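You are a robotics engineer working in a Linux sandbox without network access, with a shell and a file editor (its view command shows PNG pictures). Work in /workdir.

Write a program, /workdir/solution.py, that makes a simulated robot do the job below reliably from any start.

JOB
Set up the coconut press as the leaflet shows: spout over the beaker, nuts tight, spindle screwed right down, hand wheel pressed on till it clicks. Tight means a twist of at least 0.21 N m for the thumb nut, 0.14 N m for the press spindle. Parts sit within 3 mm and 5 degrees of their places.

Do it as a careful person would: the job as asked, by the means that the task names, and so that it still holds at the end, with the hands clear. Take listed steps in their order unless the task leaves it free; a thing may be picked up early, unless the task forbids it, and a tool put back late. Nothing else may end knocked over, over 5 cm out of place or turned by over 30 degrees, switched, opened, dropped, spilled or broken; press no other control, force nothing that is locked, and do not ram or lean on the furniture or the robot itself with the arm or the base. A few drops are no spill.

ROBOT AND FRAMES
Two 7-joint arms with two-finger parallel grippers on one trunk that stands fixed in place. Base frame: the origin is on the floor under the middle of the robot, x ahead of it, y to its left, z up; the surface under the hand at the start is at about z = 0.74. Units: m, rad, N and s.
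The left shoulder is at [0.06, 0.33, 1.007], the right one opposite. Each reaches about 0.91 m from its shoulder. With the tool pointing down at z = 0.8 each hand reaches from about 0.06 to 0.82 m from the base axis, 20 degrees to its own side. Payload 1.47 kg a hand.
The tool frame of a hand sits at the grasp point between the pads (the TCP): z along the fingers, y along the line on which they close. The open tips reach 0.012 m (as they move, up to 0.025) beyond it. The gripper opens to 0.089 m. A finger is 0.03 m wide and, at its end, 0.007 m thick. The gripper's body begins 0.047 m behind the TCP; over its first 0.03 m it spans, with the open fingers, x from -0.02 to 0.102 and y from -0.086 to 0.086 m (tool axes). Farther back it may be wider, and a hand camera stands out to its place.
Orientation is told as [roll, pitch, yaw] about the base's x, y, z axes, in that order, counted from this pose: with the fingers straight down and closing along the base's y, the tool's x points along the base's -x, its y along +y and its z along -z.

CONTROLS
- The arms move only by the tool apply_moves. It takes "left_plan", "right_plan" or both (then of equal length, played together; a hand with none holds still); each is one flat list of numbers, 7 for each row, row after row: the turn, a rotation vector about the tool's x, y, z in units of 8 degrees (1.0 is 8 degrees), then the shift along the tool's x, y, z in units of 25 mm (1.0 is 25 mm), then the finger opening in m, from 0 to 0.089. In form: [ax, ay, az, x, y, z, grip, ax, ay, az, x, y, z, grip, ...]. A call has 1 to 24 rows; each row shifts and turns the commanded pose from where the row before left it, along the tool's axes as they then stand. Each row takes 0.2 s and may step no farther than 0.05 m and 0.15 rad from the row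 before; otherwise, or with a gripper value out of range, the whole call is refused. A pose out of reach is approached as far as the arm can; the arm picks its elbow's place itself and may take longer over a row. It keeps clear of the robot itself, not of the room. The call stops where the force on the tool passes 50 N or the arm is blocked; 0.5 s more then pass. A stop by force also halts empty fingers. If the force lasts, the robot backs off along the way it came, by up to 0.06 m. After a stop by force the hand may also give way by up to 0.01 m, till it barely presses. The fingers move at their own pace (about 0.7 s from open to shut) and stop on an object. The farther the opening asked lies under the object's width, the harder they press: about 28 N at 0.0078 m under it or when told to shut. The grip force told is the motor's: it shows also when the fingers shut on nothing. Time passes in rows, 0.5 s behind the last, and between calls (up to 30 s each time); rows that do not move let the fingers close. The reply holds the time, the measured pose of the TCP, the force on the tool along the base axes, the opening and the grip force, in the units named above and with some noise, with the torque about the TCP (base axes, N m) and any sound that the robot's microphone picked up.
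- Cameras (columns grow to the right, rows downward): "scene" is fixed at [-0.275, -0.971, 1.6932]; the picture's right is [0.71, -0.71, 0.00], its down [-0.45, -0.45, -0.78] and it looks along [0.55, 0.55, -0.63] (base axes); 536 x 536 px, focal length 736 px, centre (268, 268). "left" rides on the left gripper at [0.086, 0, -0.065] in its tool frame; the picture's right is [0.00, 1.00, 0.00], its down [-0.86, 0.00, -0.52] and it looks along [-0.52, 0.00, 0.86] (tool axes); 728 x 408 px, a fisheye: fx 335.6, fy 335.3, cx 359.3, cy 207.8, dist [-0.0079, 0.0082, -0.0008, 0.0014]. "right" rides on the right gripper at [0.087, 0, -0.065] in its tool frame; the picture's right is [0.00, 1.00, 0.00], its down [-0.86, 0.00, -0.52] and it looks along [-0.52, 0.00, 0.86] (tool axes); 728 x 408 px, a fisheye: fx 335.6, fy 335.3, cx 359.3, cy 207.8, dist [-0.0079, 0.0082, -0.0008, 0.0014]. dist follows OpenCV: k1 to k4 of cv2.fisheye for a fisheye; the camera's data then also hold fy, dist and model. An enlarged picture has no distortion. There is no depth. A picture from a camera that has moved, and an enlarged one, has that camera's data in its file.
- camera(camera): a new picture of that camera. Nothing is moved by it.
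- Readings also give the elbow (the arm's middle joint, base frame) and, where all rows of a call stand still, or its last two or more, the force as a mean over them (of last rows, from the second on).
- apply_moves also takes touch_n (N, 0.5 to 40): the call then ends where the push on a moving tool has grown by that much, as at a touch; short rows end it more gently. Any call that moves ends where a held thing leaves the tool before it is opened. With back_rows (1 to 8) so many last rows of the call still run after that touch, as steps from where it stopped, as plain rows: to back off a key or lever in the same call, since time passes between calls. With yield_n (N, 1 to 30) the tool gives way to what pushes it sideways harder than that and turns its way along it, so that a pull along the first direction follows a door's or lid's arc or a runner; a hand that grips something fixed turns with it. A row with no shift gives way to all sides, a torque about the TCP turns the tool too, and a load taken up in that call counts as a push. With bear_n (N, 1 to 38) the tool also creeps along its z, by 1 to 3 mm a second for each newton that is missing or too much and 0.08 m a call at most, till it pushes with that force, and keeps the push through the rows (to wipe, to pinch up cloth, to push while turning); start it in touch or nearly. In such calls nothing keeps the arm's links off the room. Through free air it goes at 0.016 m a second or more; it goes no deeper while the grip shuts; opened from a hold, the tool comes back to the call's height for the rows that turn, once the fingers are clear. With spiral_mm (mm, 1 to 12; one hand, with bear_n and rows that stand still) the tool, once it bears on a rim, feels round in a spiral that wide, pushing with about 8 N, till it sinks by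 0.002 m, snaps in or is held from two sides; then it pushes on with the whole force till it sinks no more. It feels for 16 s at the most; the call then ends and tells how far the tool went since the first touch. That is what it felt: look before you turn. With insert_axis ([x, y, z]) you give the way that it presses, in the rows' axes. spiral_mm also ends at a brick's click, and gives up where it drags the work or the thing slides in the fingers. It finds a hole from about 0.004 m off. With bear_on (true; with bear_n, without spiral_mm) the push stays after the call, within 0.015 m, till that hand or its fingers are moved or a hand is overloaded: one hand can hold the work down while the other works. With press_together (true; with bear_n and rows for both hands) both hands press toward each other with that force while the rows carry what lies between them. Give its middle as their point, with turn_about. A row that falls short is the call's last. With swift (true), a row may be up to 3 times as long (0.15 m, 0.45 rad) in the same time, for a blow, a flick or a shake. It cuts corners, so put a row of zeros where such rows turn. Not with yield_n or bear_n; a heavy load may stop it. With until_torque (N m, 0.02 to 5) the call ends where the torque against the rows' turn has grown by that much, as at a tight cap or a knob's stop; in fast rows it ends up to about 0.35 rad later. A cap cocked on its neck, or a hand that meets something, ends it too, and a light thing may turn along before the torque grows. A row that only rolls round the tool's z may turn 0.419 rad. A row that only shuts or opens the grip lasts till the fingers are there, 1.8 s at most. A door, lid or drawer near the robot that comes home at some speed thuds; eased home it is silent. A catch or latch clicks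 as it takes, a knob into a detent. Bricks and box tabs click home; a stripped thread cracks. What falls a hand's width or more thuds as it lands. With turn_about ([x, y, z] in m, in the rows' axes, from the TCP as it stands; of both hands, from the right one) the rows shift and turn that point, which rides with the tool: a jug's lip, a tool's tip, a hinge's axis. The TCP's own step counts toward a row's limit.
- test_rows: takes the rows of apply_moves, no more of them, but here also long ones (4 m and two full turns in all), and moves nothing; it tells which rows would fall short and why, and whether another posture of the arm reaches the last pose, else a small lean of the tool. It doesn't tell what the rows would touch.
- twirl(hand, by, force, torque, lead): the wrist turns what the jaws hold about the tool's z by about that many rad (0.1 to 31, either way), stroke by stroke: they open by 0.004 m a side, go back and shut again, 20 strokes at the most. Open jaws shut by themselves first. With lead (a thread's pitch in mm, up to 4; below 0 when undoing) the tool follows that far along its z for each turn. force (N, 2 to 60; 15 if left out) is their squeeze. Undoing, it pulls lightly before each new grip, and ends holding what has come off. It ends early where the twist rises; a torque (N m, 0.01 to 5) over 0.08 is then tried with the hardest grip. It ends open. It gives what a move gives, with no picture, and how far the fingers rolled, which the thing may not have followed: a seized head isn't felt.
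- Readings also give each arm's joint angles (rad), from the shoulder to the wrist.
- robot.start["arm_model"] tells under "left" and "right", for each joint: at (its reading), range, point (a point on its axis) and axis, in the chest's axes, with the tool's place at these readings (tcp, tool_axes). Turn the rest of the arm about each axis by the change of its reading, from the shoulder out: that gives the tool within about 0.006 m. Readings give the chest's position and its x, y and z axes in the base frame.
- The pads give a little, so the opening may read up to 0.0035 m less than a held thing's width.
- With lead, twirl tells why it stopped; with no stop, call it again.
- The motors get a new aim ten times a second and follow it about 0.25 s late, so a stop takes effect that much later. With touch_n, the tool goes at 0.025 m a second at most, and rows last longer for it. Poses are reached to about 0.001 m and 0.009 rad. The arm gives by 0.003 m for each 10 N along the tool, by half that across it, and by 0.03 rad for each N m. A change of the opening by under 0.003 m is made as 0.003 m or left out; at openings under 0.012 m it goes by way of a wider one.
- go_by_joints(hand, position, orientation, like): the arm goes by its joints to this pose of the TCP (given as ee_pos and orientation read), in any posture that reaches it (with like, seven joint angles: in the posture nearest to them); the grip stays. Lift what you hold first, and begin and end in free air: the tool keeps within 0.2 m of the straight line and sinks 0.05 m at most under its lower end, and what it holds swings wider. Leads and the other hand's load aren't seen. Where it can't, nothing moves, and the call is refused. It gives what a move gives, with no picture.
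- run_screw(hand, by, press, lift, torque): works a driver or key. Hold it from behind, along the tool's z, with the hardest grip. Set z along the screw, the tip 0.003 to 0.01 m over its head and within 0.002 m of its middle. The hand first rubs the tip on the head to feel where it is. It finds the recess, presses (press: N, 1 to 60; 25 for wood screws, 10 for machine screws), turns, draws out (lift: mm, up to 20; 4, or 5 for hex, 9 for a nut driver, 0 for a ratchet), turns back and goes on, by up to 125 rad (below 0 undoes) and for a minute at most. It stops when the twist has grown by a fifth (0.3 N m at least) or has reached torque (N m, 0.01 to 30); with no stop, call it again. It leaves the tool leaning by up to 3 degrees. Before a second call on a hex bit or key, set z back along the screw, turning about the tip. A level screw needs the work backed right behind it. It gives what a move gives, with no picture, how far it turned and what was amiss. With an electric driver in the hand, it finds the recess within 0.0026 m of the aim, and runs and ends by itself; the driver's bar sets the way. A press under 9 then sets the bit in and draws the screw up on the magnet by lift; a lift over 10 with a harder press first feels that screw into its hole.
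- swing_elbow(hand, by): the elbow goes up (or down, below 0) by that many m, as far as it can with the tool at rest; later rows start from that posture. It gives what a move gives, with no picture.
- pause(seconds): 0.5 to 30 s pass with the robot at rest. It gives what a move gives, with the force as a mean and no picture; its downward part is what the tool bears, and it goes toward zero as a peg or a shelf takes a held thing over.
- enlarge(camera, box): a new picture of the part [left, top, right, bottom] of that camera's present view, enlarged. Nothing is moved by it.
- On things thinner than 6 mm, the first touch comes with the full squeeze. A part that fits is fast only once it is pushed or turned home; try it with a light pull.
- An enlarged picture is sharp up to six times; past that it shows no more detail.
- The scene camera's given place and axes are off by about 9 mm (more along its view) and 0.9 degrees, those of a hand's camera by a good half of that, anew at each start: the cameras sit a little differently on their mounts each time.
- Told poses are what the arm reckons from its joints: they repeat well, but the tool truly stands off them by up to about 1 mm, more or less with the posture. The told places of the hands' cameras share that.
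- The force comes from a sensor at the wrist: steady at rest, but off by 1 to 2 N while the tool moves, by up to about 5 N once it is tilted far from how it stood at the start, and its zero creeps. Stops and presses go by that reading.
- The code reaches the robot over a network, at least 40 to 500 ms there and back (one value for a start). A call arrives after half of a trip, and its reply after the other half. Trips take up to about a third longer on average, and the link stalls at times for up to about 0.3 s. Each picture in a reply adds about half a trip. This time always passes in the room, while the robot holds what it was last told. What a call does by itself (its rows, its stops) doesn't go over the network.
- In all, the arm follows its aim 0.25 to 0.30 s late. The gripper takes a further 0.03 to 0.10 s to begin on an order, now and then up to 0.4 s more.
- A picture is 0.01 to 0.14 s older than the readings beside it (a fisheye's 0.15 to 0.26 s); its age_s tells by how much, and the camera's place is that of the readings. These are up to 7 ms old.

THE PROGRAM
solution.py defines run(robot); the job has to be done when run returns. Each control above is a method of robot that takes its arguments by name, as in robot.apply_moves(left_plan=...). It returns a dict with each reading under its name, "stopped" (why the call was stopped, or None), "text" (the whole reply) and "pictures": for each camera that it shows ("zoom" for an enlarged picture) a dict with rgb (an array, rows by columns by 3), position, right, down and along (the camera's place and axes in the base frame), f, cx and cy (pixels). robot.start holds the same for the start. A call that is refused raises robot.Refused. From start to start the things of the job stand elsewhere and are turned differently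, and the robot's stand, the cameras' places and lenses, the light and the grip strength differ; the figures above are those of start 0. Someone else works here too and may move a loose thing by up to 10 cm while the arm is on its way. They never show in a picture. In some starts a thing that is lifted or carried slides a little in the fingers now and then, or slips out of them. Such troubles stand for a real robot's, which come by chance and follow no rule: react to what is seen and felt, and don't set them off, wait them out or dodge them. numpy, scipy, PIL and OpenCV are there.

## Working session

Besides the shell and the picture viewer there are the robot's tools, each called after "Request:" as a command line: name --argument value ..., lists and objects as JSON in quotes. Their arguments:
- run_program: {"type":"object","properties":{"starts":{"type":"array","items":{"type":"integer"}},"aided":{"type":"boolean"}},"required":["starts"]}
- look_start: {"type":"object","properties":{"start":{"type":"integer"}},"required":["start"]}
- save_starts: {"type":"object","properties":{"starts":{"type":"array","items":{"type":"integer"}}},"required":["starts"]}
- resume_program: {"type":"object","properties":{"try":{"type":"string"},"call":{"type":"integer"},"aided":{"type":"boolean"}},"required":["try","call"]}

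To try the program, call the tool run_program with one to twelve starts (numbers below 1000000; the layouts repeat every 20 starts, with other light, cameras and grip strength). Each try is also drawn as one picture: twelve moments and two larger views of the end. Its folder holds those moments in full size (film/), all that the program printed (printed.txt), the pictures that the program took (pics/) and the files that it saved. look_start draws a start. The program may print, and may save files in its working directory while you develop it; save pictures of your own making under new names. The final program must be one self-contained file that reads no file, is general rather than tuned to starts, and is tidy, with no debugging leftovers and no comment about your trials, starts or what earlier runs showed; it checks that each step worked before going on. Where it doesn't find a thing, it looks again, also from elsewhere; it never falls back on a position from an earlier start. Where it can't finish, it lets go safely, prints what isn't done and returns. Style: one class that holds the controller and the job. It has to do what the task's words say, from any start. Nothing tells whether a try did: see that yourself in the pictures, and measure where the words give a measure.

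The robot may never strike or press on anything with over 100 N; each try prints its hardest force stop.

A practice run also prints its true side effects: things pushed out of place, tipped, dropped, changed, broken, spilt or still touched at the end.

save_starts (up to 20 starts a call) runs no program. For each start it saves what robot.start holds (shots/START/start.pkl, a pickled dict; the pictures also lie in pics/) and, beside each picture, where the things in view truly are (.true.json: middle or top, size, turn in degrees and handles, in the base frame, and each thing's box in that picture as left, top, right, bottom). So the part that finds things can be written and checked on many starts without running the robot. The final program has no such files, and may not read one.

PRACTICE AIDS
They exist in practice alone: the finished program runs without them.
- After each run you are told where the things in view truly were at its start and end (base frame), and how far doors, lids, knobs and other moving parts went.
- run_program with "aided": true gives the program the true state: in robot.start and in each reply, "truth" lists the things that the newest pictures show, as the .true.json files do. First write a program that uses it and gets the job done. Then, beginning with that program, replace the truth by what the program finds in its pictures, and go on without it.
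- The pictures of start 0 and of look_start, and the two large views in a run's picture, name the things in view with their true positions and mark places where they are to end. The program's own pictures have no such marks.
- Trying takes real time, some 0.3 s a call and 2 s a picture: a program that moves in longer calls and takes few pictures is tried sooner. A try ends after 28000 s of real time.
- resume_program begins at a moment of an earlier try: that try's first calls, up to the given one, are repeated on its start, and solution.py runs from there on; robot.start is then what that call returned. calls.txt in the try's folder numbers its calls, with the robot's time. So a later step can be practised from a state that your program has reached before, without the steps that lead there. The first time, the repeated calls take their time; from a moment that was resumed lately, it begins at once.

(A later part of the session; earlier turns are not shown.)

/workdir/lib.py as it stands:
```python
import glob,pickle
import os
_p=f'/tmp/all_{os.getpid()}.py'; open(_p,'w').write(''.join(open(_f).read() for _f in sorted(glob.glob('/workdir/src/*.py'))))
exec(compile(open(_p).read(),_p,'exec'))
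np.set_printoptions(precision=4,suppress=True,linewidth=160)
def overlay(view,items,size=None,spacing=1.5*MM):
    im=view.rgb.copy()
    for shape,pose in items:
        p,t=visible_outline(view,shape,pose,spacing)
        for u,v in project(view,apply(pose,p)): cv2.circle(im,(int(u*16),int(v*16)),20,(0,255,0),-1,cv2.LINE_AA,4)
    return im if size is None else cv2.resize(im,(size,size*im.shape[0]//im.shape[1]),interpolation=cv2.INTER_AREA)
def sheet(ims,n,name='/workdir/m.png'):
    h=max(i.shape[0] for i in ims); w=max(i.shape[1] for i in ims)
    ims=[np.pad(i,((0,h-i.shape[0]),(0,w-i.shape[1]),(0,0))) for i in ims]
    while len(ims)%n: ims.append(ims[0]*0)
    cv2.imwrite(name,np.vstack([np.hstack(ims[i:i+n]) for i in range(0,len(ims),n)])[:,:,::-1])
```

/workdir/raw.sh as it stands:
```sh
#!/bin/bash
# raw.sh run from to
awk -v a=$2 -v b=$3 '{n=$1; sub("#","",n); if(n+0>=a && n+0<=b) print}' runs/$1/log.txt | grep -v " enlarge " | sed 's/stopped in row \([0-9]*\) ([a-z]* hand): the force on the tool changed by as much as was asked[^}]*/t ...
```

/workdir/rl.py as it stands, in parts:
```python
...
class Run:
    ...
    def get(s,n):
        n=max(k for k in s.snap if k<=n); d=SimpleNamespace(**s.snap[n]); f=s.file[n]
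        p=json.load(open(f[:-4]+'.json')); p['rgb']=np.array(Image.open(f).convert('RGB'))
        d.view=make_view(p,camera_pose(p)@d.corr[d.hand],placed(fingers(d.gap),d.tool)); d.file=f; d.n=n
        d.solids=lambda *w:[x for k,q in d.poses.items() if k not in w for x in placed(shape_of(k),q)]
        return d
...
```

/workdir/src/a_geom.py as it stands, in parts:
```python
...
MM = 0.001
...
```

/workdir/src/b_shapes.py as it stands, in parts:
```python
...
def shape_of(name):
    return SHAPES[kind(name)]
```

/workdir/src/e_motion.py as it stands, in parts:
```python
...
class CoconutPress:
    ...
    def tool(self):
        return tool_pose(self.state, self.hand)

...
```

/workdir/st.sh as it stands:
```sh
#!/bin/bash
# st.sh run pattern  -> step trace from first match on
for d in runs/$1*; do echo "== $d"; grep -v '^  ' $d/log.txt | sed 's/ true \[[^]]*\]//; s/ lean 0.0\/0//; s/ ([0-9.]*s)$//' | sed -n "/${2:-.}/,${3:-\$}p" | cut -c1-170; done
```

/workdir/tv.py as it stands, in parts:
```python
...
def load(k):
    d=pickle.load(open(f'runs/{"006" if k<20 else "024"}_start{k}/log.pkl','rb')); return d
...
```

Request:
run_program --starts '[9,3,28,17]' --aided true

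```text
start 9: the program ran to its end; ended at 523 s after 271 calls; force stops 0; side effects: none; picture: runs/027_start9/film.png
truly, at the start (base frame, m): coconut press base middle [0.406, 0.087, 0.838], turned 87.0 degrees; milk beaker middle [0.366, 0.258, 0.76], turned -14.0 degrees; spout pan middle [0.584, 0.323, 0.753], turned -98.0 degrees; press basket middle [0.757, 0.391, 0.771], turned 138.0 degrees; grated coconut cake middle [0.435, 0.491, 0.768], turned -63.0 degrees; pressing plate middle [0.597, 0.084, 0.759], turned 141.0 degrees; cross bar middle [0.582, -0.282, 0.75], turned -81.0 degrees; thumb nut middle [0.465, -0.176, 0.748], turned -109.0 degrees; thumb nut middle [0.369, -0.253, 0.748], turned 151.0 degrees; press spindle middle [0.386, -0.095, 0.752], turned 107.0 degrees; hand wheel middle [0.474, -0.312, 0.756], turned -149.0 degrees; spindle holder middle [0.525, -0.11, 0.755], turned -90.0 degrees; coconut dish middle [0.435, 0.491, 0.745], turned -63.0 degrees
truly, at the end (base frame, m): coconut press base middle [0.406, 0.087, 0.838], turned 87.0 degrees; milk beaker middle [0.469, 0.083, 0.775], turned -61.0 degrees; spout pan middle [0.388, 0.088, 0.819], turned 89.0 degrees; press basket middle [0.374, 0.087, 0.841], turned 50.0 degrees; grated coconut cake middle [0.375, 0.09, 0.834], turned -156.0 degrees; pressing plate middle [0.597, 0.084, 0.759], turned 141.0 degrees; cross bar middle [0.582, -0.282, 0.75], turned -81.0 degrees; thumb nut middle [0.465, -0.176, 0.748], turned -109.0 degrees; thumb nut middle [0.369, -0.253, 0.748], turned 151.0 degrees; press spindle middle [0.386, -0.095, 0.752], turned 107.0 degrees; hand wheel middle [0.474, -0.312, 0.756], turned -149.0 degrees; coconut dish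 middle [0.435, 0.491, 0.745], turned -63.0 degrees
Trying again: the pan is not where it was.
Trying again: the fingers met something on their way to the cake.
Stopped: the cake was not found. Not done: cake, plate, bar, first nut, second nut, spindle, wheel.

start 3: the program ran to its end; ended at 854 s after 385 calls; force stops 0; side effects: none; picture: runs/027_start3/film.png
truly, at the start (base frame, m): coconut press base middle [0.598, -0.03, 0.838], turned -180.0 degrees; milk beaker middle [0.378, 0.148, 0.76], turned 92.0 degrees; spout pan middle [0.568, 0.196, 0.753], turned 98.0 degrees; press basket middle [0.672, 0.443, 0.771], turned 109.0 degrees; grated coconut cake middle [0.525, 0.357, 0.768], turned -80.0 degrees; pressing plate middle [0.417, 0.015, 0.759], turned -124.0 degrees; cross bar middle [0.75, -0.375, 0.75], turned -147.0 degrees; thumb nut middle [0.463, -0.363, 0.748], turned 110.0 degrees; thumb nut middle [0.524, -0.458, 0.748], turned -48.0 degrees; press spindle middle [0.572, -0.182, 0.752], turned 16.0 degrees; hand wheel middle [0.368, -0.182, 0.756], turned -41.0 degrees; spindle holder middle [0.525, -0.26, 0.755], turned -90.0 degrees; coconut dish middle [0.525, 0.357, 0.745], turned -80.0 degrees
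truly, at the end (base frame, m): coconut press base middle [0.598, -0.03, 0.838], turned -180.0 degrees; milk beaker middle [0.597, 0.032, 0.775], turned 36.0 degrees; spout pan middle [0.598, -0.047, 0.819], turned -179.0 degrees; press basket middle [0.691, 0.184, 0.771], turned 14.0 degrees; grated coconut cake middle [0.601, -0.062, 0.834], turned -122.0 degrees; pressing plate middle [0.469, 0.156, 0.759], turned -122.0 degrees; cross bar middle [0.75, -0.375, 0.75], turned -147.0 degrees; thumb nut middle [0.463, -0.363, 0.748], turned 110.0 degrees; thumb nut middle [0.524, -0.458, 0.748], turned -48.0 degrees; press spindle middle [0.572, -0.182, 0.752], turned 16.0 degrees; hand wheel middle [0.368, -0.182, 0.756], turned -41.0 degrees; coconut dish middle [0.525, 0.358, 0.745], turned -80.0 degrees; spindle holder middle [0.525, -0.26, 0.755], turned -90.0 degrees
Trying again: the basket is not where it was.
Trying again: the basket is not where it was.
Trying again: the basket is not where it was.
Trying again: the basket is not where it was.
Trying again: the basket is not where it was.
Trying again: the basket is not where it was.
Trying again: the basket is not where it was.
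Stopped: the plate could not be put in its place. Not done: plate, bar, first nut, second nut, spindle, wheel.

start 28: the program ran to its end; ended at 1163 s after 588 calls; force stops 0; side effects: none; picture: runs/027_start28/film.png
truly, at the start (base frame, m): coconut press base middle [0.481, -0.046, 0.838], turned -88.0 degrees; milk beaker middle [0.348, 0.127, 0.76], turned 135.0 degrees; spout pan middle [0.558, 0.181, 0.753], turned -89.0 degrees; press basket middle [0.546, 0.384, 0.771], turned -147.0 degrees; grated coconut cake middle [0.355, 0.322, 0.768], turned -97.0 degrees; pressing plate middle [0.324, -0.251, 0.759], turned -117.0 degrees; cross bar middle [0.564, -0.285, 0.75], turned -97.0 degrees; thumb nut middle [0.341, -0.431, 0.748], turned 44.0 degrees; thumb nut middle [0.292, -0.509, 0.748], turned -68.0 degrees; press spindle middle [0.419, -0.32, 0.752], turned -113.0 degrees; hand wheel middle [0.452, -0.461, 0.756], turned 175.0 degrees; coconut dish middle [0.355, 0.322, 0.745], turned -97.0 degrees; green sample pot middle [0.505, -0.94, 0.762], turned -90.0 degrees; spindle holder middle [0.475, -0.26, 0.755], turned -90.0 degrees
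truly, at the end (base frame, m): coconut press base middle [0.481, -0.046, 0.838], turned -88.0 degrees; milk beaker middle [0.419, -0.048, 0.775], turned 78.0 degrees; spout pan middle [0.498, -0.045, 0.819], turned -89.0 degrees; press basket middle [0.514, -0.045, 0.841], turned -159.0 degrees; pressing plate middle [0.515, -0.045, 0.877], turned -101.0 degrees; cross bar middle [0.513, -0.044, 0.912], turned -88.0 degrees; thumb nut middle [0.51, 0.037, 0.926], turned 5.0 degrees; thumb nut middle [0.515, -0.127, 0.926], turned -17.0 degrees; press spindle middle [0.513, -0.044, 0.933], turned 144.0 degrees; hand wheel middle [0.513, -0.044, 0.973], turned -137.0 degrees; coconut dish middle [0.355, 0.322, 0.745], turned -97.0 degrees; spindle holder middle [0.475, -0.26, 0.755], turned -90.0 degrees
Trying again: the arm fell short of its aim.
Stopped: the wheel was not found. Not done: wheel.

start 17: the program ran to its end; ended at 489 s after 242 calls; force stops 0; side effects: none; picture: runs/027_start17/film.png
truly, at the start (base frame, m): coconut press base middle [0.491, -0.024, 0.838], turned -3.0 degrees; milk beaker middle [0.263, 0.104, 0.76], turned 144.0 degrees; spout pan middle [0.502, 0.186, 0.753], turned -95.0 degrees; press basket middle [0.567, 0.38, 0.771], turned -155.0 degrees; grated coconut cake middle [0.298, 0.243, 0.768], turned -93.0 degrees; pressing plate middle [0.257, -0.027, 0.759], turned -79.0 degrees; cross bar middle [0.571, -0.257, 0.75], turned 163.0 degrees; thumb nut middle [0.259, -0.382, 0.748], turned -45.0 degrees; thumb nut middle [0.427, -0.534, 0.748], turned 93.0 degrees; press spindle middle [0.393, -0.264, 0.753], turned 66.0 degrees; hand wheel middle [0.528, -0.433, 0.756], turned 139.0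 degrees; spindle holder middle [0.418, -0.303, 0.755], turned -101.0 degrees; coconut dish middle [0.298, 0.243, 0.745], turned -93.0 degrees; leaflet middle [0.751, 0.032, 0.873], turned -86.0 degrees
truly, at the end (base frame, m): coconut press base middle [0.491, -0.024, 0.838], turned -3.0 degrees; milk beaker middle [0.488, -0.087, 0.775], turned 170.0 degrees; spout pan middle [0.493, -0.007, 0.819], turned -3.0 degrees; press basket middle [0.495, 0.008, 0.841], turned -97.0 degrees; grated coconut cake middle [0.296, 0.245, 0.768], turned -94.0 degrees; pressing plate middle [0.257, -0.027, 0.759], turned -79.0 degrees; cross bar middle [0.571, -0.257, 0.75], turned 163.0 degrees; thumb nut middle [0.259, -0.382, 0.748], turned -45.0 degrees; thumb nut middle [0.427, -0.534, 0.748], turned 93.0 degrees; press spindle middle [0.393, -0.264, 0.753], turned 66.0 degrees; hand wheel middle [0.528, -0.433, 0.756], turned 139.0 degrees; spindle holder middle [0.418, -0.303, 0.755], turned -101.0 degrees; coconut dish middle [0.297, 0.243, 0.745], turned -93.0 degrees
Trying again: stopped in row 4 (right hand): the held thing left the tool; the commanded pose is now the measured one.
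Stopped: the cake was not found. Not done: cake, plate, bar, first nut, second nut, spindle, wheel.
```

```bash
cd /workdir && ./st.sh 027 "place cake" "/free_hand/"; ./st.sh 027_start9 "place pan" "/sink/"
```

```text
== runs/027_start17
#149 t325/602 > place cake
#149 < plan cake right grasp 0 cost 1.15 take 60 give 45 
#157 < measure cake 0.72 err [-0.5  0.2  0. ]
#160 < measure cake 0.67 err [-0.4  0.6  0. ]
#163 t355/649 > free_hand 
== runs/027_start28
#150 t308/565 > place cake
#150 < plan cake left grasp 0 cost 1.09 take 0 give 45 
#155 < measure cake 0.68 err [ 0.4 -0.   0. ]
#158 < measure cake 0.50 err [ 0.8 -0.4  0. ]
#166 < measure_hold cake 0.65 slid [-0.4 -0.4 -0.3] [ 0.  -1.4  0. ] err [ 0.3 -0.6  1.6] lean 1.5/0
#166 < measure basket 0.75 err [-0.7  1.1  0. ]
#169 < measure_hold cake 0.63 slid [-0.8 -0.   0.8] [-0.  -1.6 -0. ] err [ 0.2 -1.   0. ] lean 0.4/1
#169 < measure basket 0.78 err [-0.4  0.2  0. ]
#175 < is_seated cake True off [ 0.8 -0.2  0. ] ['0.17 z70.0 l0.0', '0.15 z70.6 l1.5'] err [-0.6 -0.   0. ]
#175 t354/656 > place plate
#175 < plan plate left grasp 0 cost 0.95 take -60 give 45 
#180 < measure plate 0.83 err [-0.5  0.2  0. ]
#183 < measure plate 0.73 err [-0.4  0.1  0. ]
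#190 < measure_hold plate 0.77 slid [0.5 0.  1.1] [ 0.  -0.1 -0. ] err [-0.5  0.2 -0.4] lean 0.1/0
#190 < measure basket 0.78 err [-0.7  0.9  0. ]
#193 < measure_hold plate 0.73 slid [ 0.6 -0.2  1.2] [ 0.  -0.1 -0. ] err [-0.   0.2 -0.1] lean 0.1/0
#193 < measure basket 0.77 err [-0.2  0.2  0. ]
#195 < sink -1.3
#199 < is_seated plate True off [ 0.6 -0.2  0. ] ['0.89 z118.0 l0.0', '0.89 z117.6 l0.3'] err [-0.6 -0.1  0. ]
#199 t400/745 > place bar
#199 < plan bar right grasp 0 cost 0.84 take 0 give 180 
#207 < measure bar 0.84 err [-0.3 -0.1  0.5]
#210 < measure bar 0.89 err [-0.3 -0.5  0.5]
#218 < measure_hold bar 0.90 slid [-0.3 -0.4  0.4] [ 0.   0.4 -0.1] err [-0.4 -0.4 -0.2] lean 0.6/0
#218 < measure base 0.77 err [0.3 0.8 0. ] yaw 0.4
#221 < measure_hold bar 0.86 slid [-0.2 -0.2  0.3] [ 0.   0.4 -0.2] err [-0.1  0.1  0. ] lean 0.1/0
#221 < measure base 0.72 err [0.4 0.8 0. ] yaw 0.4
#223 < sink -0.3
#227 < is_seated bar True off [0.7 0.2 0. ] ['0.83 z162.0 l0.0', '0.83 z162.1 l0.3'] err [0.4 0.3 0.5]
#227 t452/857 > place first nut
#227 < plan first nut right grasp 2 cost 1.19 take -45 give 105 
#232 < measure first nut 0.70 err [ 0.2 -0.1  0. ]
#235 < measure first nut 0.72 err [-0.5  0.   0. ]
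#242 < measure_hold first nut 0.67 slid [-0.  -0.3  0.3] [ 0. -0. -0.] err [-0.4  0.  -0.5] lean 0.3/0
#242 < measure base 0.55 err [-0.2  0.8  0. ] yaw 0.6
#245 < measure_hold first nut 0.62 slid [-0.  -0.5  0.3] [ 0. -0. -0.] err [-0.1  0.2 -0.3] lean 0.3/0
#245 < measure base 0.56 err [-0.6  0.7  0. ] yaw 0.4
#248 < sink 0.4
#252 < is_seated first nut True off [ 0.1 -0.6  0. ] ['0.78 z185.3 l0.0', '0.71 z185.4 l0.7'] err [0.1 0.4 0.3]
#252 t500/945 > screw first nut
#252 < plan_strokes first nut right pitch 0 angle 4.7
#257 < measure first nut 0.70 err [0.6 0.2 0.3]
#260 < measure first nut 0.69 err [ 1.1 -0.3  0.3]
#310 < tighten True
#314 < is_seated first nut True off [ 0.5 -1.  -7.3] ['0.68 z178.0 l0.0', '0.63 z180.8 l1.6'] err [0.6 0.1 0. ]
#314 t627/1265 > place second nut
#314 < plan second nut right grasp 2 cost 1.27 take -15 give 45 
#320 < measure second nut 0.77 err [0.  1.2 0. ]
#323 < measure second nut 0.70 err [0.1 1.1 0. ]
#330 < measure_hold second nut 0.62 slid [ 0.6 -0.4  0.1] [ 0.   0.  -0.1] err [0.6 0.2 0.6] lean 0.3/1
#330 < measure base 0.63 err [2.  1.2 0. ] yaw 0.4
#333 < measure_hold second nut 0.59 slid [ 0.6 -0.4  0.1] [ 0.  -0.  -0.1] err [-0.   1.   0.4] lean 0.3/1
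#333 < measure base 0.52 err [1.7 0.7 0. ] yaw 0.5
#335 < sink 0.0
#339 < is_seated second nut True off [-1.1 -0.   0. ] ['0.80 z185.3 l0.0', '0.76 z185.3 l0.7'] err [0.4 0.9 0.3]
#339 t673/1362 > screw second nut
#339 < plan_strokes second nut right pitch 0 angle 4.7
#345 < measure second nut 0.68 err [0.8 0.  0.3]
#348 < measure second nut 0.67 err [ 0.9 -0.2  0.3]
#393 < tighten True
#397 < is_seated second nut True off [-0.7 -0.7 -7.3] ['0.67 z178.0 l0.0', '0.71 z179.7 l1.6'] err [0.8 0.2 0. ]
#397 t796/1666 > place spindle
#397 t796/1666 > find_again spindle
#411 < inspect_spindle True ['0.28 z5.8 l81.0', '0.03 z5.8 l81.0'] err [ 0.2  1.3 -0.5] lean 81.0/81
#411 < plan spindle right grasp 0 cost 1.30 take 0 give 45 
#416 < measure spindle 0.35 err [ 0.2  0.7 -0.5] lean 81.0/81
#419 < measure spindle 0.36 err [ 0.2  0.7 -0.5] lean 81.0/81
#428 < measure_hold spindle 0.32 slid [-0.8 -0.5  4.6] [ 0.  -5.4 -0.3] err [ 0.9 -0.7 -0.9] lean 5.4/0
#428 < measure bar 0.80 err [ 0.1 -0.8 -0. ]
#431 < measure_hold spindle 0.33 slid [ 1.9 -0.1  0.9] [ 0.   0.5 -0.2] err [ 0.5  0.2 -0.1] lean 5.9/5
#431 < measure bar 0.82 err [ 0.6 -0.2  0.1]
#433 < sink 0.0
#437 < is_seated spindle True off [ 0.2 -0.5  0. ] ['0.40 z176.1 l0.0', '0.41 z176.6 l0.4'] err [ 0.8 -0.8 -0.4]
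#437 t877/1809 > screw spindle
#437 < plan_strokes spindle right pitch 0 angle 4.7
#442 < measure spindle 0.62 err [ 0.2  0.3 -0.4]
#445 < measure spindle 0.58 err [ 0.6  0.2 -0.4]
#485 < tighten True
#489 < is_seated spindle True off [  0.    0.5 -20.2] ['0.50 z155.9 l0.0', '0.57 z154.0 l0.4'] err [ 0.7  0.3 -0.6]
#489 t991/2104 > place wheel
#489 < plan wheel right grasp 0 cost 0.88 take -15 give 120 
#494 < measure wheel 0.66 err [0.8 0.4 0. ]
#497 < measure wheel 0.54 err [0.9 0.1 0. ]
#504 < measure_hold wheel 0.51 slid [-0.6 -0.4  0.8] [ 0.1  1.6 -0. ] err [ 0.1 -0.3 -0.3] lean 1.8/1
#504 < measure bar 0.77 err [0.  0.8 0.1]
#507 < measure_hold wheel 0.48 slid [-0.6 -0.4  0.9] [0.1 1.6 0. ] err [-0.5 -0.  -1.1] lean 0.1/2
#507 < measure bar 0.79 err [0.  0.8 0.1]
#509 < sink 1.5
#514 t1048/2238 > free_hand 
== runs/027_start3
#145 t324/605 > place cake
#145 < plan cake left grasp 0 cost 1.16 take 0 give 135 
#150 < measure cake 0.73 err [0.6 0.6 0. ]
#153 < measure cake 0.61 err [0.6 0.6 0. ]
#160 < measure_hold cake 0.64 slid [-0.1 -0.   0.5] [-0.1  0.  -0. ] err [0.5 0.3 0.6] lean 0.2/0
#160 < measure basket 0.80 err [0.2 0.7 0. ]
#163 < measure_hold cake 0.64 slid [-0.   0.1  0.6] [-0.2  0.   0. ] err [ 0.3 -0.2  1. ] lean 0.3/0
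#163 < measure basket 0.78 err [0.4 0.3 0. ]
#169 < is_seated cake True off [1.3 1.1 0. ] ['0.16 z70.0 l0.0', '0.16 z72.6 l2.8'] err [-0.3  0.4  0. ]
#169 t371/696 > place plate
#169 < plan plate right grasp 0 cost 0.76 take 45 give -135 
#177 < measure plate 0.89 err [-0.9 -0.1  0. ]
#180 < measure plate 0.83 err [-0.6 -0.2  0. ]
#188 < measure_hold plate 0.71 slid [0.7 0.1 1. ] [-0.1 -0.   0. ] err [-0.4  0.8  0.2] lean 0.1/0
#188 !! measure the basket is not where it was
#188 t410/777 > free_hand 
== runs/027_start9
#165 t342/646 > place cake
#165 < plan cake left grasp 0 cost 0.99 take 30 give -150 
#171 < measure cake 0.70 err [-0.   0.1  0. ]
#174 < measure cake 0.62 err [-0.2 -0.2  0. ]
#182 < measure_hold cake 0.61 slid [-0.5 -0.2  0.5] [ 0.1 -0.  -0. ] err [-0.2  0.4  0.6] lean 0.3/0
#182 < measure basket 0.70 err [0.2 1.3 0. ]
#185 < measure_hold cake 0.58 slid [-0.5 -0.1  0.5] [ 0.1 -0.1 -0. ] err [-0.2  0.5  1.1] lean 0.3/0
#185 < measure basket 0.69 err [-0.1  1.1  0. ]
#191 < is_seated cake False off [-1.5  0.5 -0.8] ['0.11 z70.0 l0.0', '0.13 z69.2 l2.9'] err [-0.3  0.8 -0.8] lean 2.9/0
#191 < plan cake left grasp 0 cost 0.92 take -150 give -150 
#196 < measure cake 0.16 err [ 0.1  1.4 -0.8] lean 2.9/0
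#197 t405/766 > free_hand 
== runs/027_start9
#100 t205/395 > place pan
#100 < plan pan left grasp 1 cost 0.82 take 0 give 0 
#105 < measure pan 0.63 err [0.3 0.1 0. ] yaw 0.5
#108 !! measure the pan is not where it was
#108 t222/422 > free_hand 
#109 t227/428 > find_again pan
#114 < plan pan left grasp 1 cost 0.97 take 0 give 0 
#119 < measure pan 0.63 err [ 0.5 -0.4  0. ] yaw 0.2
#122 < measure pan 0.56 err [ 0.2 -0.5  0. ] yaw -0.3
#131 < measure_hold pan 0.57 slid [-0.8  1.   0.4] [-0.1 -0.   0.2] err [0.4 1.4 0.2] lean 0.3/0 yaw -0.6
#131 < measure base 0.61 err [0.3 0.7 0. ] yaw 0.1
#134 < measure_hold pan 0.62 slid [-0.8  1.1  0.4] [-0.2 -0.   0.1] err [0.3 0.5 0.2] lean 0.2/0 yaw 0.1
#134 < measure base 0.67 err [-0.4  0.6  0. ] yaw -0.1
#136 < sink -0.0
```

```bash
cd /workdir && ./raw.sh 027_start28 507 516; echo; ./raw.sh 027_start28 292 312 190;  echo; ./raw.sh 027_start3 163 173 190; echo; ./raw.sh 027_start17 160 166; echo; ./raw.sh 027_start9 185 190 190; ./raw.sh 027_start9 105 108 190;  ./raw.sh 027_start28 170 174 190
```

```text
#507 < measure_hold wheel 0.48 slid [-0.6 -0.4  0.9] [0.1 1.6 0. ] err [-0.5 -0.  -1.1] lean 0.1/2 true [0.513, -0.043, 0.995] (0.4s)
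#507 < measure bar 0.79 err [0.  0.8 0.1] lean 0.0/0 true [0.513, -0.044, 0.912] (0.5s)
  #508 t1028 r  p [514.1 -42.4 277.5] o [0.002, -0.03, -2.576] F [0.4, -0.5, -0.1] M [0.07, 0.06, -0.01] g 54.8 27.5 
  #509 t1031 r {'touch_n': 4} p [514.9 -42.4 257.2] o [0.002, -0.026, -2.576] F [0.2, -0.6, 0.9] M [0.07, 0.05, -0.02] g 54.8 28.0 {'stopped': "touch 9}
#509 < sink 1.5 (0.0s)
  #510 t1034 r {'touch_n': 14} p [514.8 -42.5 257. ] o [0.002, -0.019, -2.576] F [-0.1, -0.8, 1.8] M [0.06, 0.06, 0.0] g 54.8 28.1 {'stopped': "touch 12}
  #511 t1038 r {'touch_n': 22} p [514.7 -42.4 257. ] o [0.002, -0.019, -2.574] F [0.2, -0.7, 2.1] M [0.08, 0.04, -0.01] g 54.8 28.2 {'stopped': "touch 17}
  #512 t1043 r {'touch_n': 30} p [514.7 -42.9 255.5] o [0.002, -0.018, -2.576] F [-9.2, -5.8, 26.3] M [-0.09, 0.3, -0.01] g 54.8 27.7 {'heard': 'snap'}
  #513 t1045 r  p [514.5 -42.9 255.5] o [0.003, -0.016, -2.576] F [0.5, -0.4, 0.3] M [0.05, 0.07, -0.01] g 74.8 0.1 
  #514 t1048 r  p [516.5 -41.9 314.6] o [0.0, -0.023, -2.576] F [0.6, -0.6, 0.3] M [0.09, 0.08, -0.02] g 74.8 0.0 
#514 t1048/2238 > free_hand 
  #515 t1051 r  p [517.8 -40.7 388.5] o [0.0, -0.023, -2.576] F [0.4, -0.2, 0.2] M [0.02, 0.07, -0.03] g 74.8 0.1 
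#515 t1051/2242 > find_again wheel
  #516 t1053 r  p [530.6 -32.2 300.1] o [0.002, -0.005, -2.578] F [0.5, -0.4, 0.4] M [0.04, 0.08, 0.0] g 74.8 0.0 

  #292 t590 r  p [ 515.8 -127.   208.2] o [0.0, -0.003, -0.363] F [0.0, -0.1, 0.2] M [0.06, -0.04, 0.0] g 28.8 27.6 
  #293 t594 r {'until_torque': 0.126} p [ 515.8 -126.3  207.3] o [0.0, -0.003, 1.206] F [-1.0, 2.1, 2.3] M [0.01, 0.02, 0.02] g 28.8 28.4 
  #294 t596 r  p [ 516.  -127.7  206.7] o [0.0, -0.003, 1.204] F [0.0, -0.3, 0.1] M [0.04, 0.0, -0.01] g 39.2 0.2 
  #295 t599 r  p [ 516.1 -127.4  206.7] o [0.0, 0.0, -0.363] F [0.1, -0.1, 0.6] M [-0.01, 0.02, -0.02] g 39.2 0.2 
  #296 t600 r  p [ 516.1 -127.5  206.8] o [0.0, 0.0, -0.365] F [0.2, -0.3, 0.0] M [0.04, 0.04, -0.01] g 39.2 0.0 
  #297 t601 r  p [ 516.2 -127.3  206.8] o [0.002, 0.0, -0.365] F [0.8, 0.6, 0.1] M [0.07, 0.02, -0.02] g 28.8 28.3 
  #298 t606 r {'until_torque': 0.126} p [ 515.7 -126.3  205.9] o [0.002, -0.004, 1.211] F [-0.1, 3.0, 0.2] M [-0.03, -0.01, 0.06] g 28.8 27.8 
  #299 t607 r  p [ 516.3 -127.5  205.3] o [0.0, 0.004, 1.205] F [0.1, -0.4, 0.1] M [0.05, 0.02, -0.01] g 40.4 0.0 
  #300 t611 r  p [ 516.6 -127.1  205.4] o [0.0, 0.0, -0.356] F [0.1, -0.4, 0.1] M [0.05, 0.01, -0.01] g 40.4 0.0 
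  #301 t612 r  p [ 516.4 -128.   206.6] o [0.0, 0.0, -0.361] F [-0.1, -0.3, 0.1] M [0.04, 0.01, -0.01] g 40.4 0.1 
  #302 t613 r  p [ 516.7 -127.4  206.7] o [0.0, 0.0, -0.36] F [1.0, 1.2, 0.1] M [0.11, -0.07, -0.1] g 28.8 28.3 
  #303 t614 r {'until_torque': 0.126} p [ 516.7 -127.6  206.7] o [0.002, -0.002, -0.444] F [0.5, 0.3, 0.6] M [-0.17, 0.05, -0.21] g 28.8 27.3 {'stopped': 'stopped in row 2 (right hand): the 
  #304 t615 r  p [ 516.6 -127.6  206.6] o [0.002, -0.002, -0.438] F [0.1, -0.5, 0.0] M [0.08, 0.01, -0.01] g 39.2 0.1 
  #305 t616 r  p [ 516.6 -127.5  206.7] o [0.002, -0.002, -0.36] F [-0.1, -0.3, 0.0] M [0.04, -0.01, 0.0] g 39.2 0.1 
  #306 t617 r  p [ 516.9 -127.6  207.9] o [0.002, -0.002, -0.361] F [-0.1, -0.3, 0.0] M [0.04, 0.0, 0.0] g 39.6 0.0 
  #307 t618 r  p [ 516.1 -127.1  207.7] o [0.002, -0.004, -0.361] F [0.1, -0.3, 0.1] M [-0.12, 0.0, -0.13] g 29.6 27.4 
  #308 t619 r  p [ 516.1 -127.1  207.7] o [0.002, -0.004, -0.438] F [-0.1, -0.6, 0.0] M [0.04, 0.01, 0.22] g 29.1 28.6 
  #309 t620 r  p [ 516.1 -127.2  207.7] o [0.002, -0.003, -0.515] F [0.0, -0.9, 0.0] M [0.1, 0.02, 0.31] g 28.8 27.8 
  #310 t622 r  p [ 516.1 -127.2  207.7] o [0.0, -0.003, -0.59] F [-0.2, -1.0, 0.1] M [0.04, -0.01, 0.4] g 29.1 28.0 
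#310 < tighten True (0.0s)
  #311 t623 r  p [ 516.1 -127.2  207.7] o [0.0, -0.003, -0.6] F [-0.1, -0.3, 0.1] M [0.04, 0.01, 0.0] g 50.4 0.0 
  #312 t626 r  p [ 516.  -127.7  283.2] o [0.002, -0.003, -0.6] F [0.2, -0.4, -0.1] M [0.06, 0.06, -0.02] g 50.4 0.0 

#163 < measure_hold cake 0.64 slid [-0.   0.1  0.6] [-0.2  0.   0. ] err [ 0.3 -0.2  1. ] lean 0.3/0 true [0.599, -0.062, 0.905] (0.6s)
#163 < measure basket 0.78 err [0.4 0.3 0. ] lean 0.0/0 true [0.599, -0.063, 0.841] (0.4s)
  #164 t361 l  p [600.2 -63.2 202.2] o [0.002, -0.002, 2.372] F [-0.1, 0.1, -0.3] M [-0.02, -0.02, 0.01] g 48.5 1.9 
  #165 t365 l {'touch_n': 4} p [600.2 -62.8 140.1] o [0.002, 0.0, 2.372] F [0.0, -0.4, -0.4] M [0.04, 0.0, 0.0] g 48.5 1.7 
  #166 t367 l  p [600.  -62.9 139.6] o [-0.005, -0.005, 2.372] F [-0.6, -0.2, -1.1] M [-0.01, -0.01, 0.0] g 56.4 0.1 
  #167 t370 l  p [599.1 -63.4 215.2] o [-0.007, -0.002, 2.372] F [0.0, -0.3, -1.5] M [0.03, -0.01, 0.01] g 56.4 0.0 
#169 < is_seated cake True off [1.3 1.1 0. ] ['0.16 z70.0 l0.0', '0.16 z72.6 l2.8'] err [-0.3  0.4  0. ] lean 0.0/0 true [0.601, -0.062, 0.834] (0.4s)
#169 t371/696 > place plate
#169 < plan plate right grasp 0 cost 0.76 take 45 give -135  (2.8s)
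  #170 t379 l  p [359.6 519.9 329. ] o [0.002, 0.002, -2.578] F [0.0, -0.2, -1.6] M [0.01, 0.0, 0.0] g 56.4 0.0 
  #171 t380 l  p [360.8 519.5 330.2] o [0.002, 0.002, -2.58] F [-0.3, -0.2, -1.7] M [0.02, -0.05, 0.01] g 56.4 0.1 
  #172 t382 go_by l  p [359.5 520.  329.4] o [0.002, 0.002, -2.578] F [-0.1, -0.4, -1.7] M [0.05, -0.01, 0.01] g 56.4 0.0 
  #173 t383 r  p [ 360.  -520.   330.2] o [0.005, -0.002, 2.578] F [-0.3, 0.0, 0.0] M [0.0, -0.05, 0.0] g 50.2 0.0 

#160 < measure cake 0.67 err [-0.4  0.6  0. ] lean 0.0/0 true [0.298, 0.243, 0.768] (0.4s)
  #161 t353 r  p [297.  243.4  65.2] o [0.0, 0.0, -2.091] F [-0.3, 0.2, 1.8] M [0.0, -0.09, 0.0] g 48.8 2.2 
  #162 t354 r  p [298.  242.8  69.4] o [0.0, -0.002, -2.091] F [-0.6, -0.1, -0.7] M [0.03, -0.09, 0.0] g 48.3 2.2 
  #163 t355 r  p [297.6 243.2 107.6] o [-0.001, 0.002, -2.091] F [-0.6, 0.0, 0.2] M [0.02, -0.1, 0.01] g 48.1 0.0 {'stopped': 'stopped in row 4 (right hand): the held thing left the tool; the commanded pose is now the measured one
#163 t355/649 > free_hand 
  #164 t357 r  p [297.6 243.1 107.7] o [-0.001, 0.0, -2.091] F [-0.4, -0.2, 0.1] M [0.05, -0.07, 0.0] g 56.8 0.0 
  #165 t360 r  p [297.2 243.3 182.6] o [-0.001, 0.0, -2.091] F [-0.5, -0.2, 0.0] M [0.04, -0.08, -0.01] g 56.8 0.1 
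#165 t360/654 > find_again cake
  #166 t365 r  p [ 359.6 -520.6  328.5] o [0.0, 0.0, 2.578] F [-0.5, -0.1, 0.0] M [0.03, -0.07, 0.0] g 56.8 0.1 

#185 < measure_hold cake 0.58 slid [-0.5 -0.1  0.5] [ 0.1 -0.1 -0. ] err [-0.2  0.5  1.1] lean 0.3/0 true [0.376, 0.089, 0.905] (0.6s)
#185 < measure basket 0.69 err [-0.1  1.1  0. ] lean 0.0/0 true [0.376, 0.088, 0.841] (0.4s)
  #186 t384 l  p [376.1  88.9 202.7] o [0.002, -0.004, 2.047] F [0.0, 0.3, -1.2] M [-0.05, 0.0, 0.0] g 48.4 2.0 
  #187 t388 l {'touch_n': 4} p [376.   88.8 140.3] o [0.002, -0.004, 2.047] F [0.2, 0.0, -0.8] M [0.0, 0.01, 0.0] g 48.4 2.1 
  #188 t389 l  p [375.9  88.8 139.8] o [0.004, -0.004, 2.047] F [0.2, 0.1, -2.1] M [-0.01, 0.02, 0.0] g 56.4 0.0 
  #189 t392 l  p [376.   88.6 215.1] o [0.002, -0.004, 2.047] F [0.2, 0.2, -2.0] M [-0.03, 0.03, -0.01] g 56.4 0.0 
#105 < measure pan 0.63 err [0.3 0.1 0. ] lean 0.0/0 yaw 0.5 true [0.584, 0.323, 0.753] (2.1s)
  #106 t221 l {'touch_n': 4} p [652.7 313.7  32.6] o [0.002, -0.002, -1.702] F [-0.1, -0.1, 0.0] M [0.02, -0.01, 0.0] g 24.8 0.1 
  #108 camera {'camera': 'left'}
#108 !! measure the pan is not where it was
#108 t222/422 > free_hand 
  #170 t345 l  p [512.8 -44.1 202.4] o [0.006, 0.026, 2.384] F [0.1, -0.2, -0.8] M [0.05, 0.01, 0.02] g 48.0 2.8 
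  #171 t349 l {'touch_n': 4} p [512.8 -44.7 140.7] o [-0.002, 0.03, 2.384] F [0.1, 0.0, -0.3] M [0.01, 0.02, 0.01] g 48.0 2.2 
  #172 t350 l  p [512.8 -44.6 140.4] o [-0.002, 0.03, 2.384] F [-0.2, 0.1, -1.1] M [0.02, -0.04, 0.02] g 56.4 0.1 
  #173 t353 l  p [511.7 -42.8 215. ] o [-0.002, 0.03, 2.384] F [-0.1, -0.1, -1.8] M [0.04, -0.02, 0.01] g 56.4 0.1 
```

```bash
cd /workdir && cat > pv.py <<'E'
from rl import *
import sys
# pv.py size cols run:n[:name,name] ...
ims=[]
for a in sys.argv[3:]:
    a=a.split(':'); d=Run(a[0]).get(int(a[1])); it=[]
    for n in (a[2].split(',') if len(a)>2 else []):
        it.append((shape_of(d.load.name),d.tool@d.load.hold) if n=='load' else (shape_of(n),d.poses[n]))
    ims.append(overlay(d.view,it,int(sys.argv[1]),3*MM))
sheet(ims,int(sys.argv[2]))
E
python3 pv.py 600 3 027_start3:169:cake 027_start9:191:cake 027_start28:175:cake 027_start9:108:pan 027_start17:172 027_start17:176
```

```text
(no output)
```

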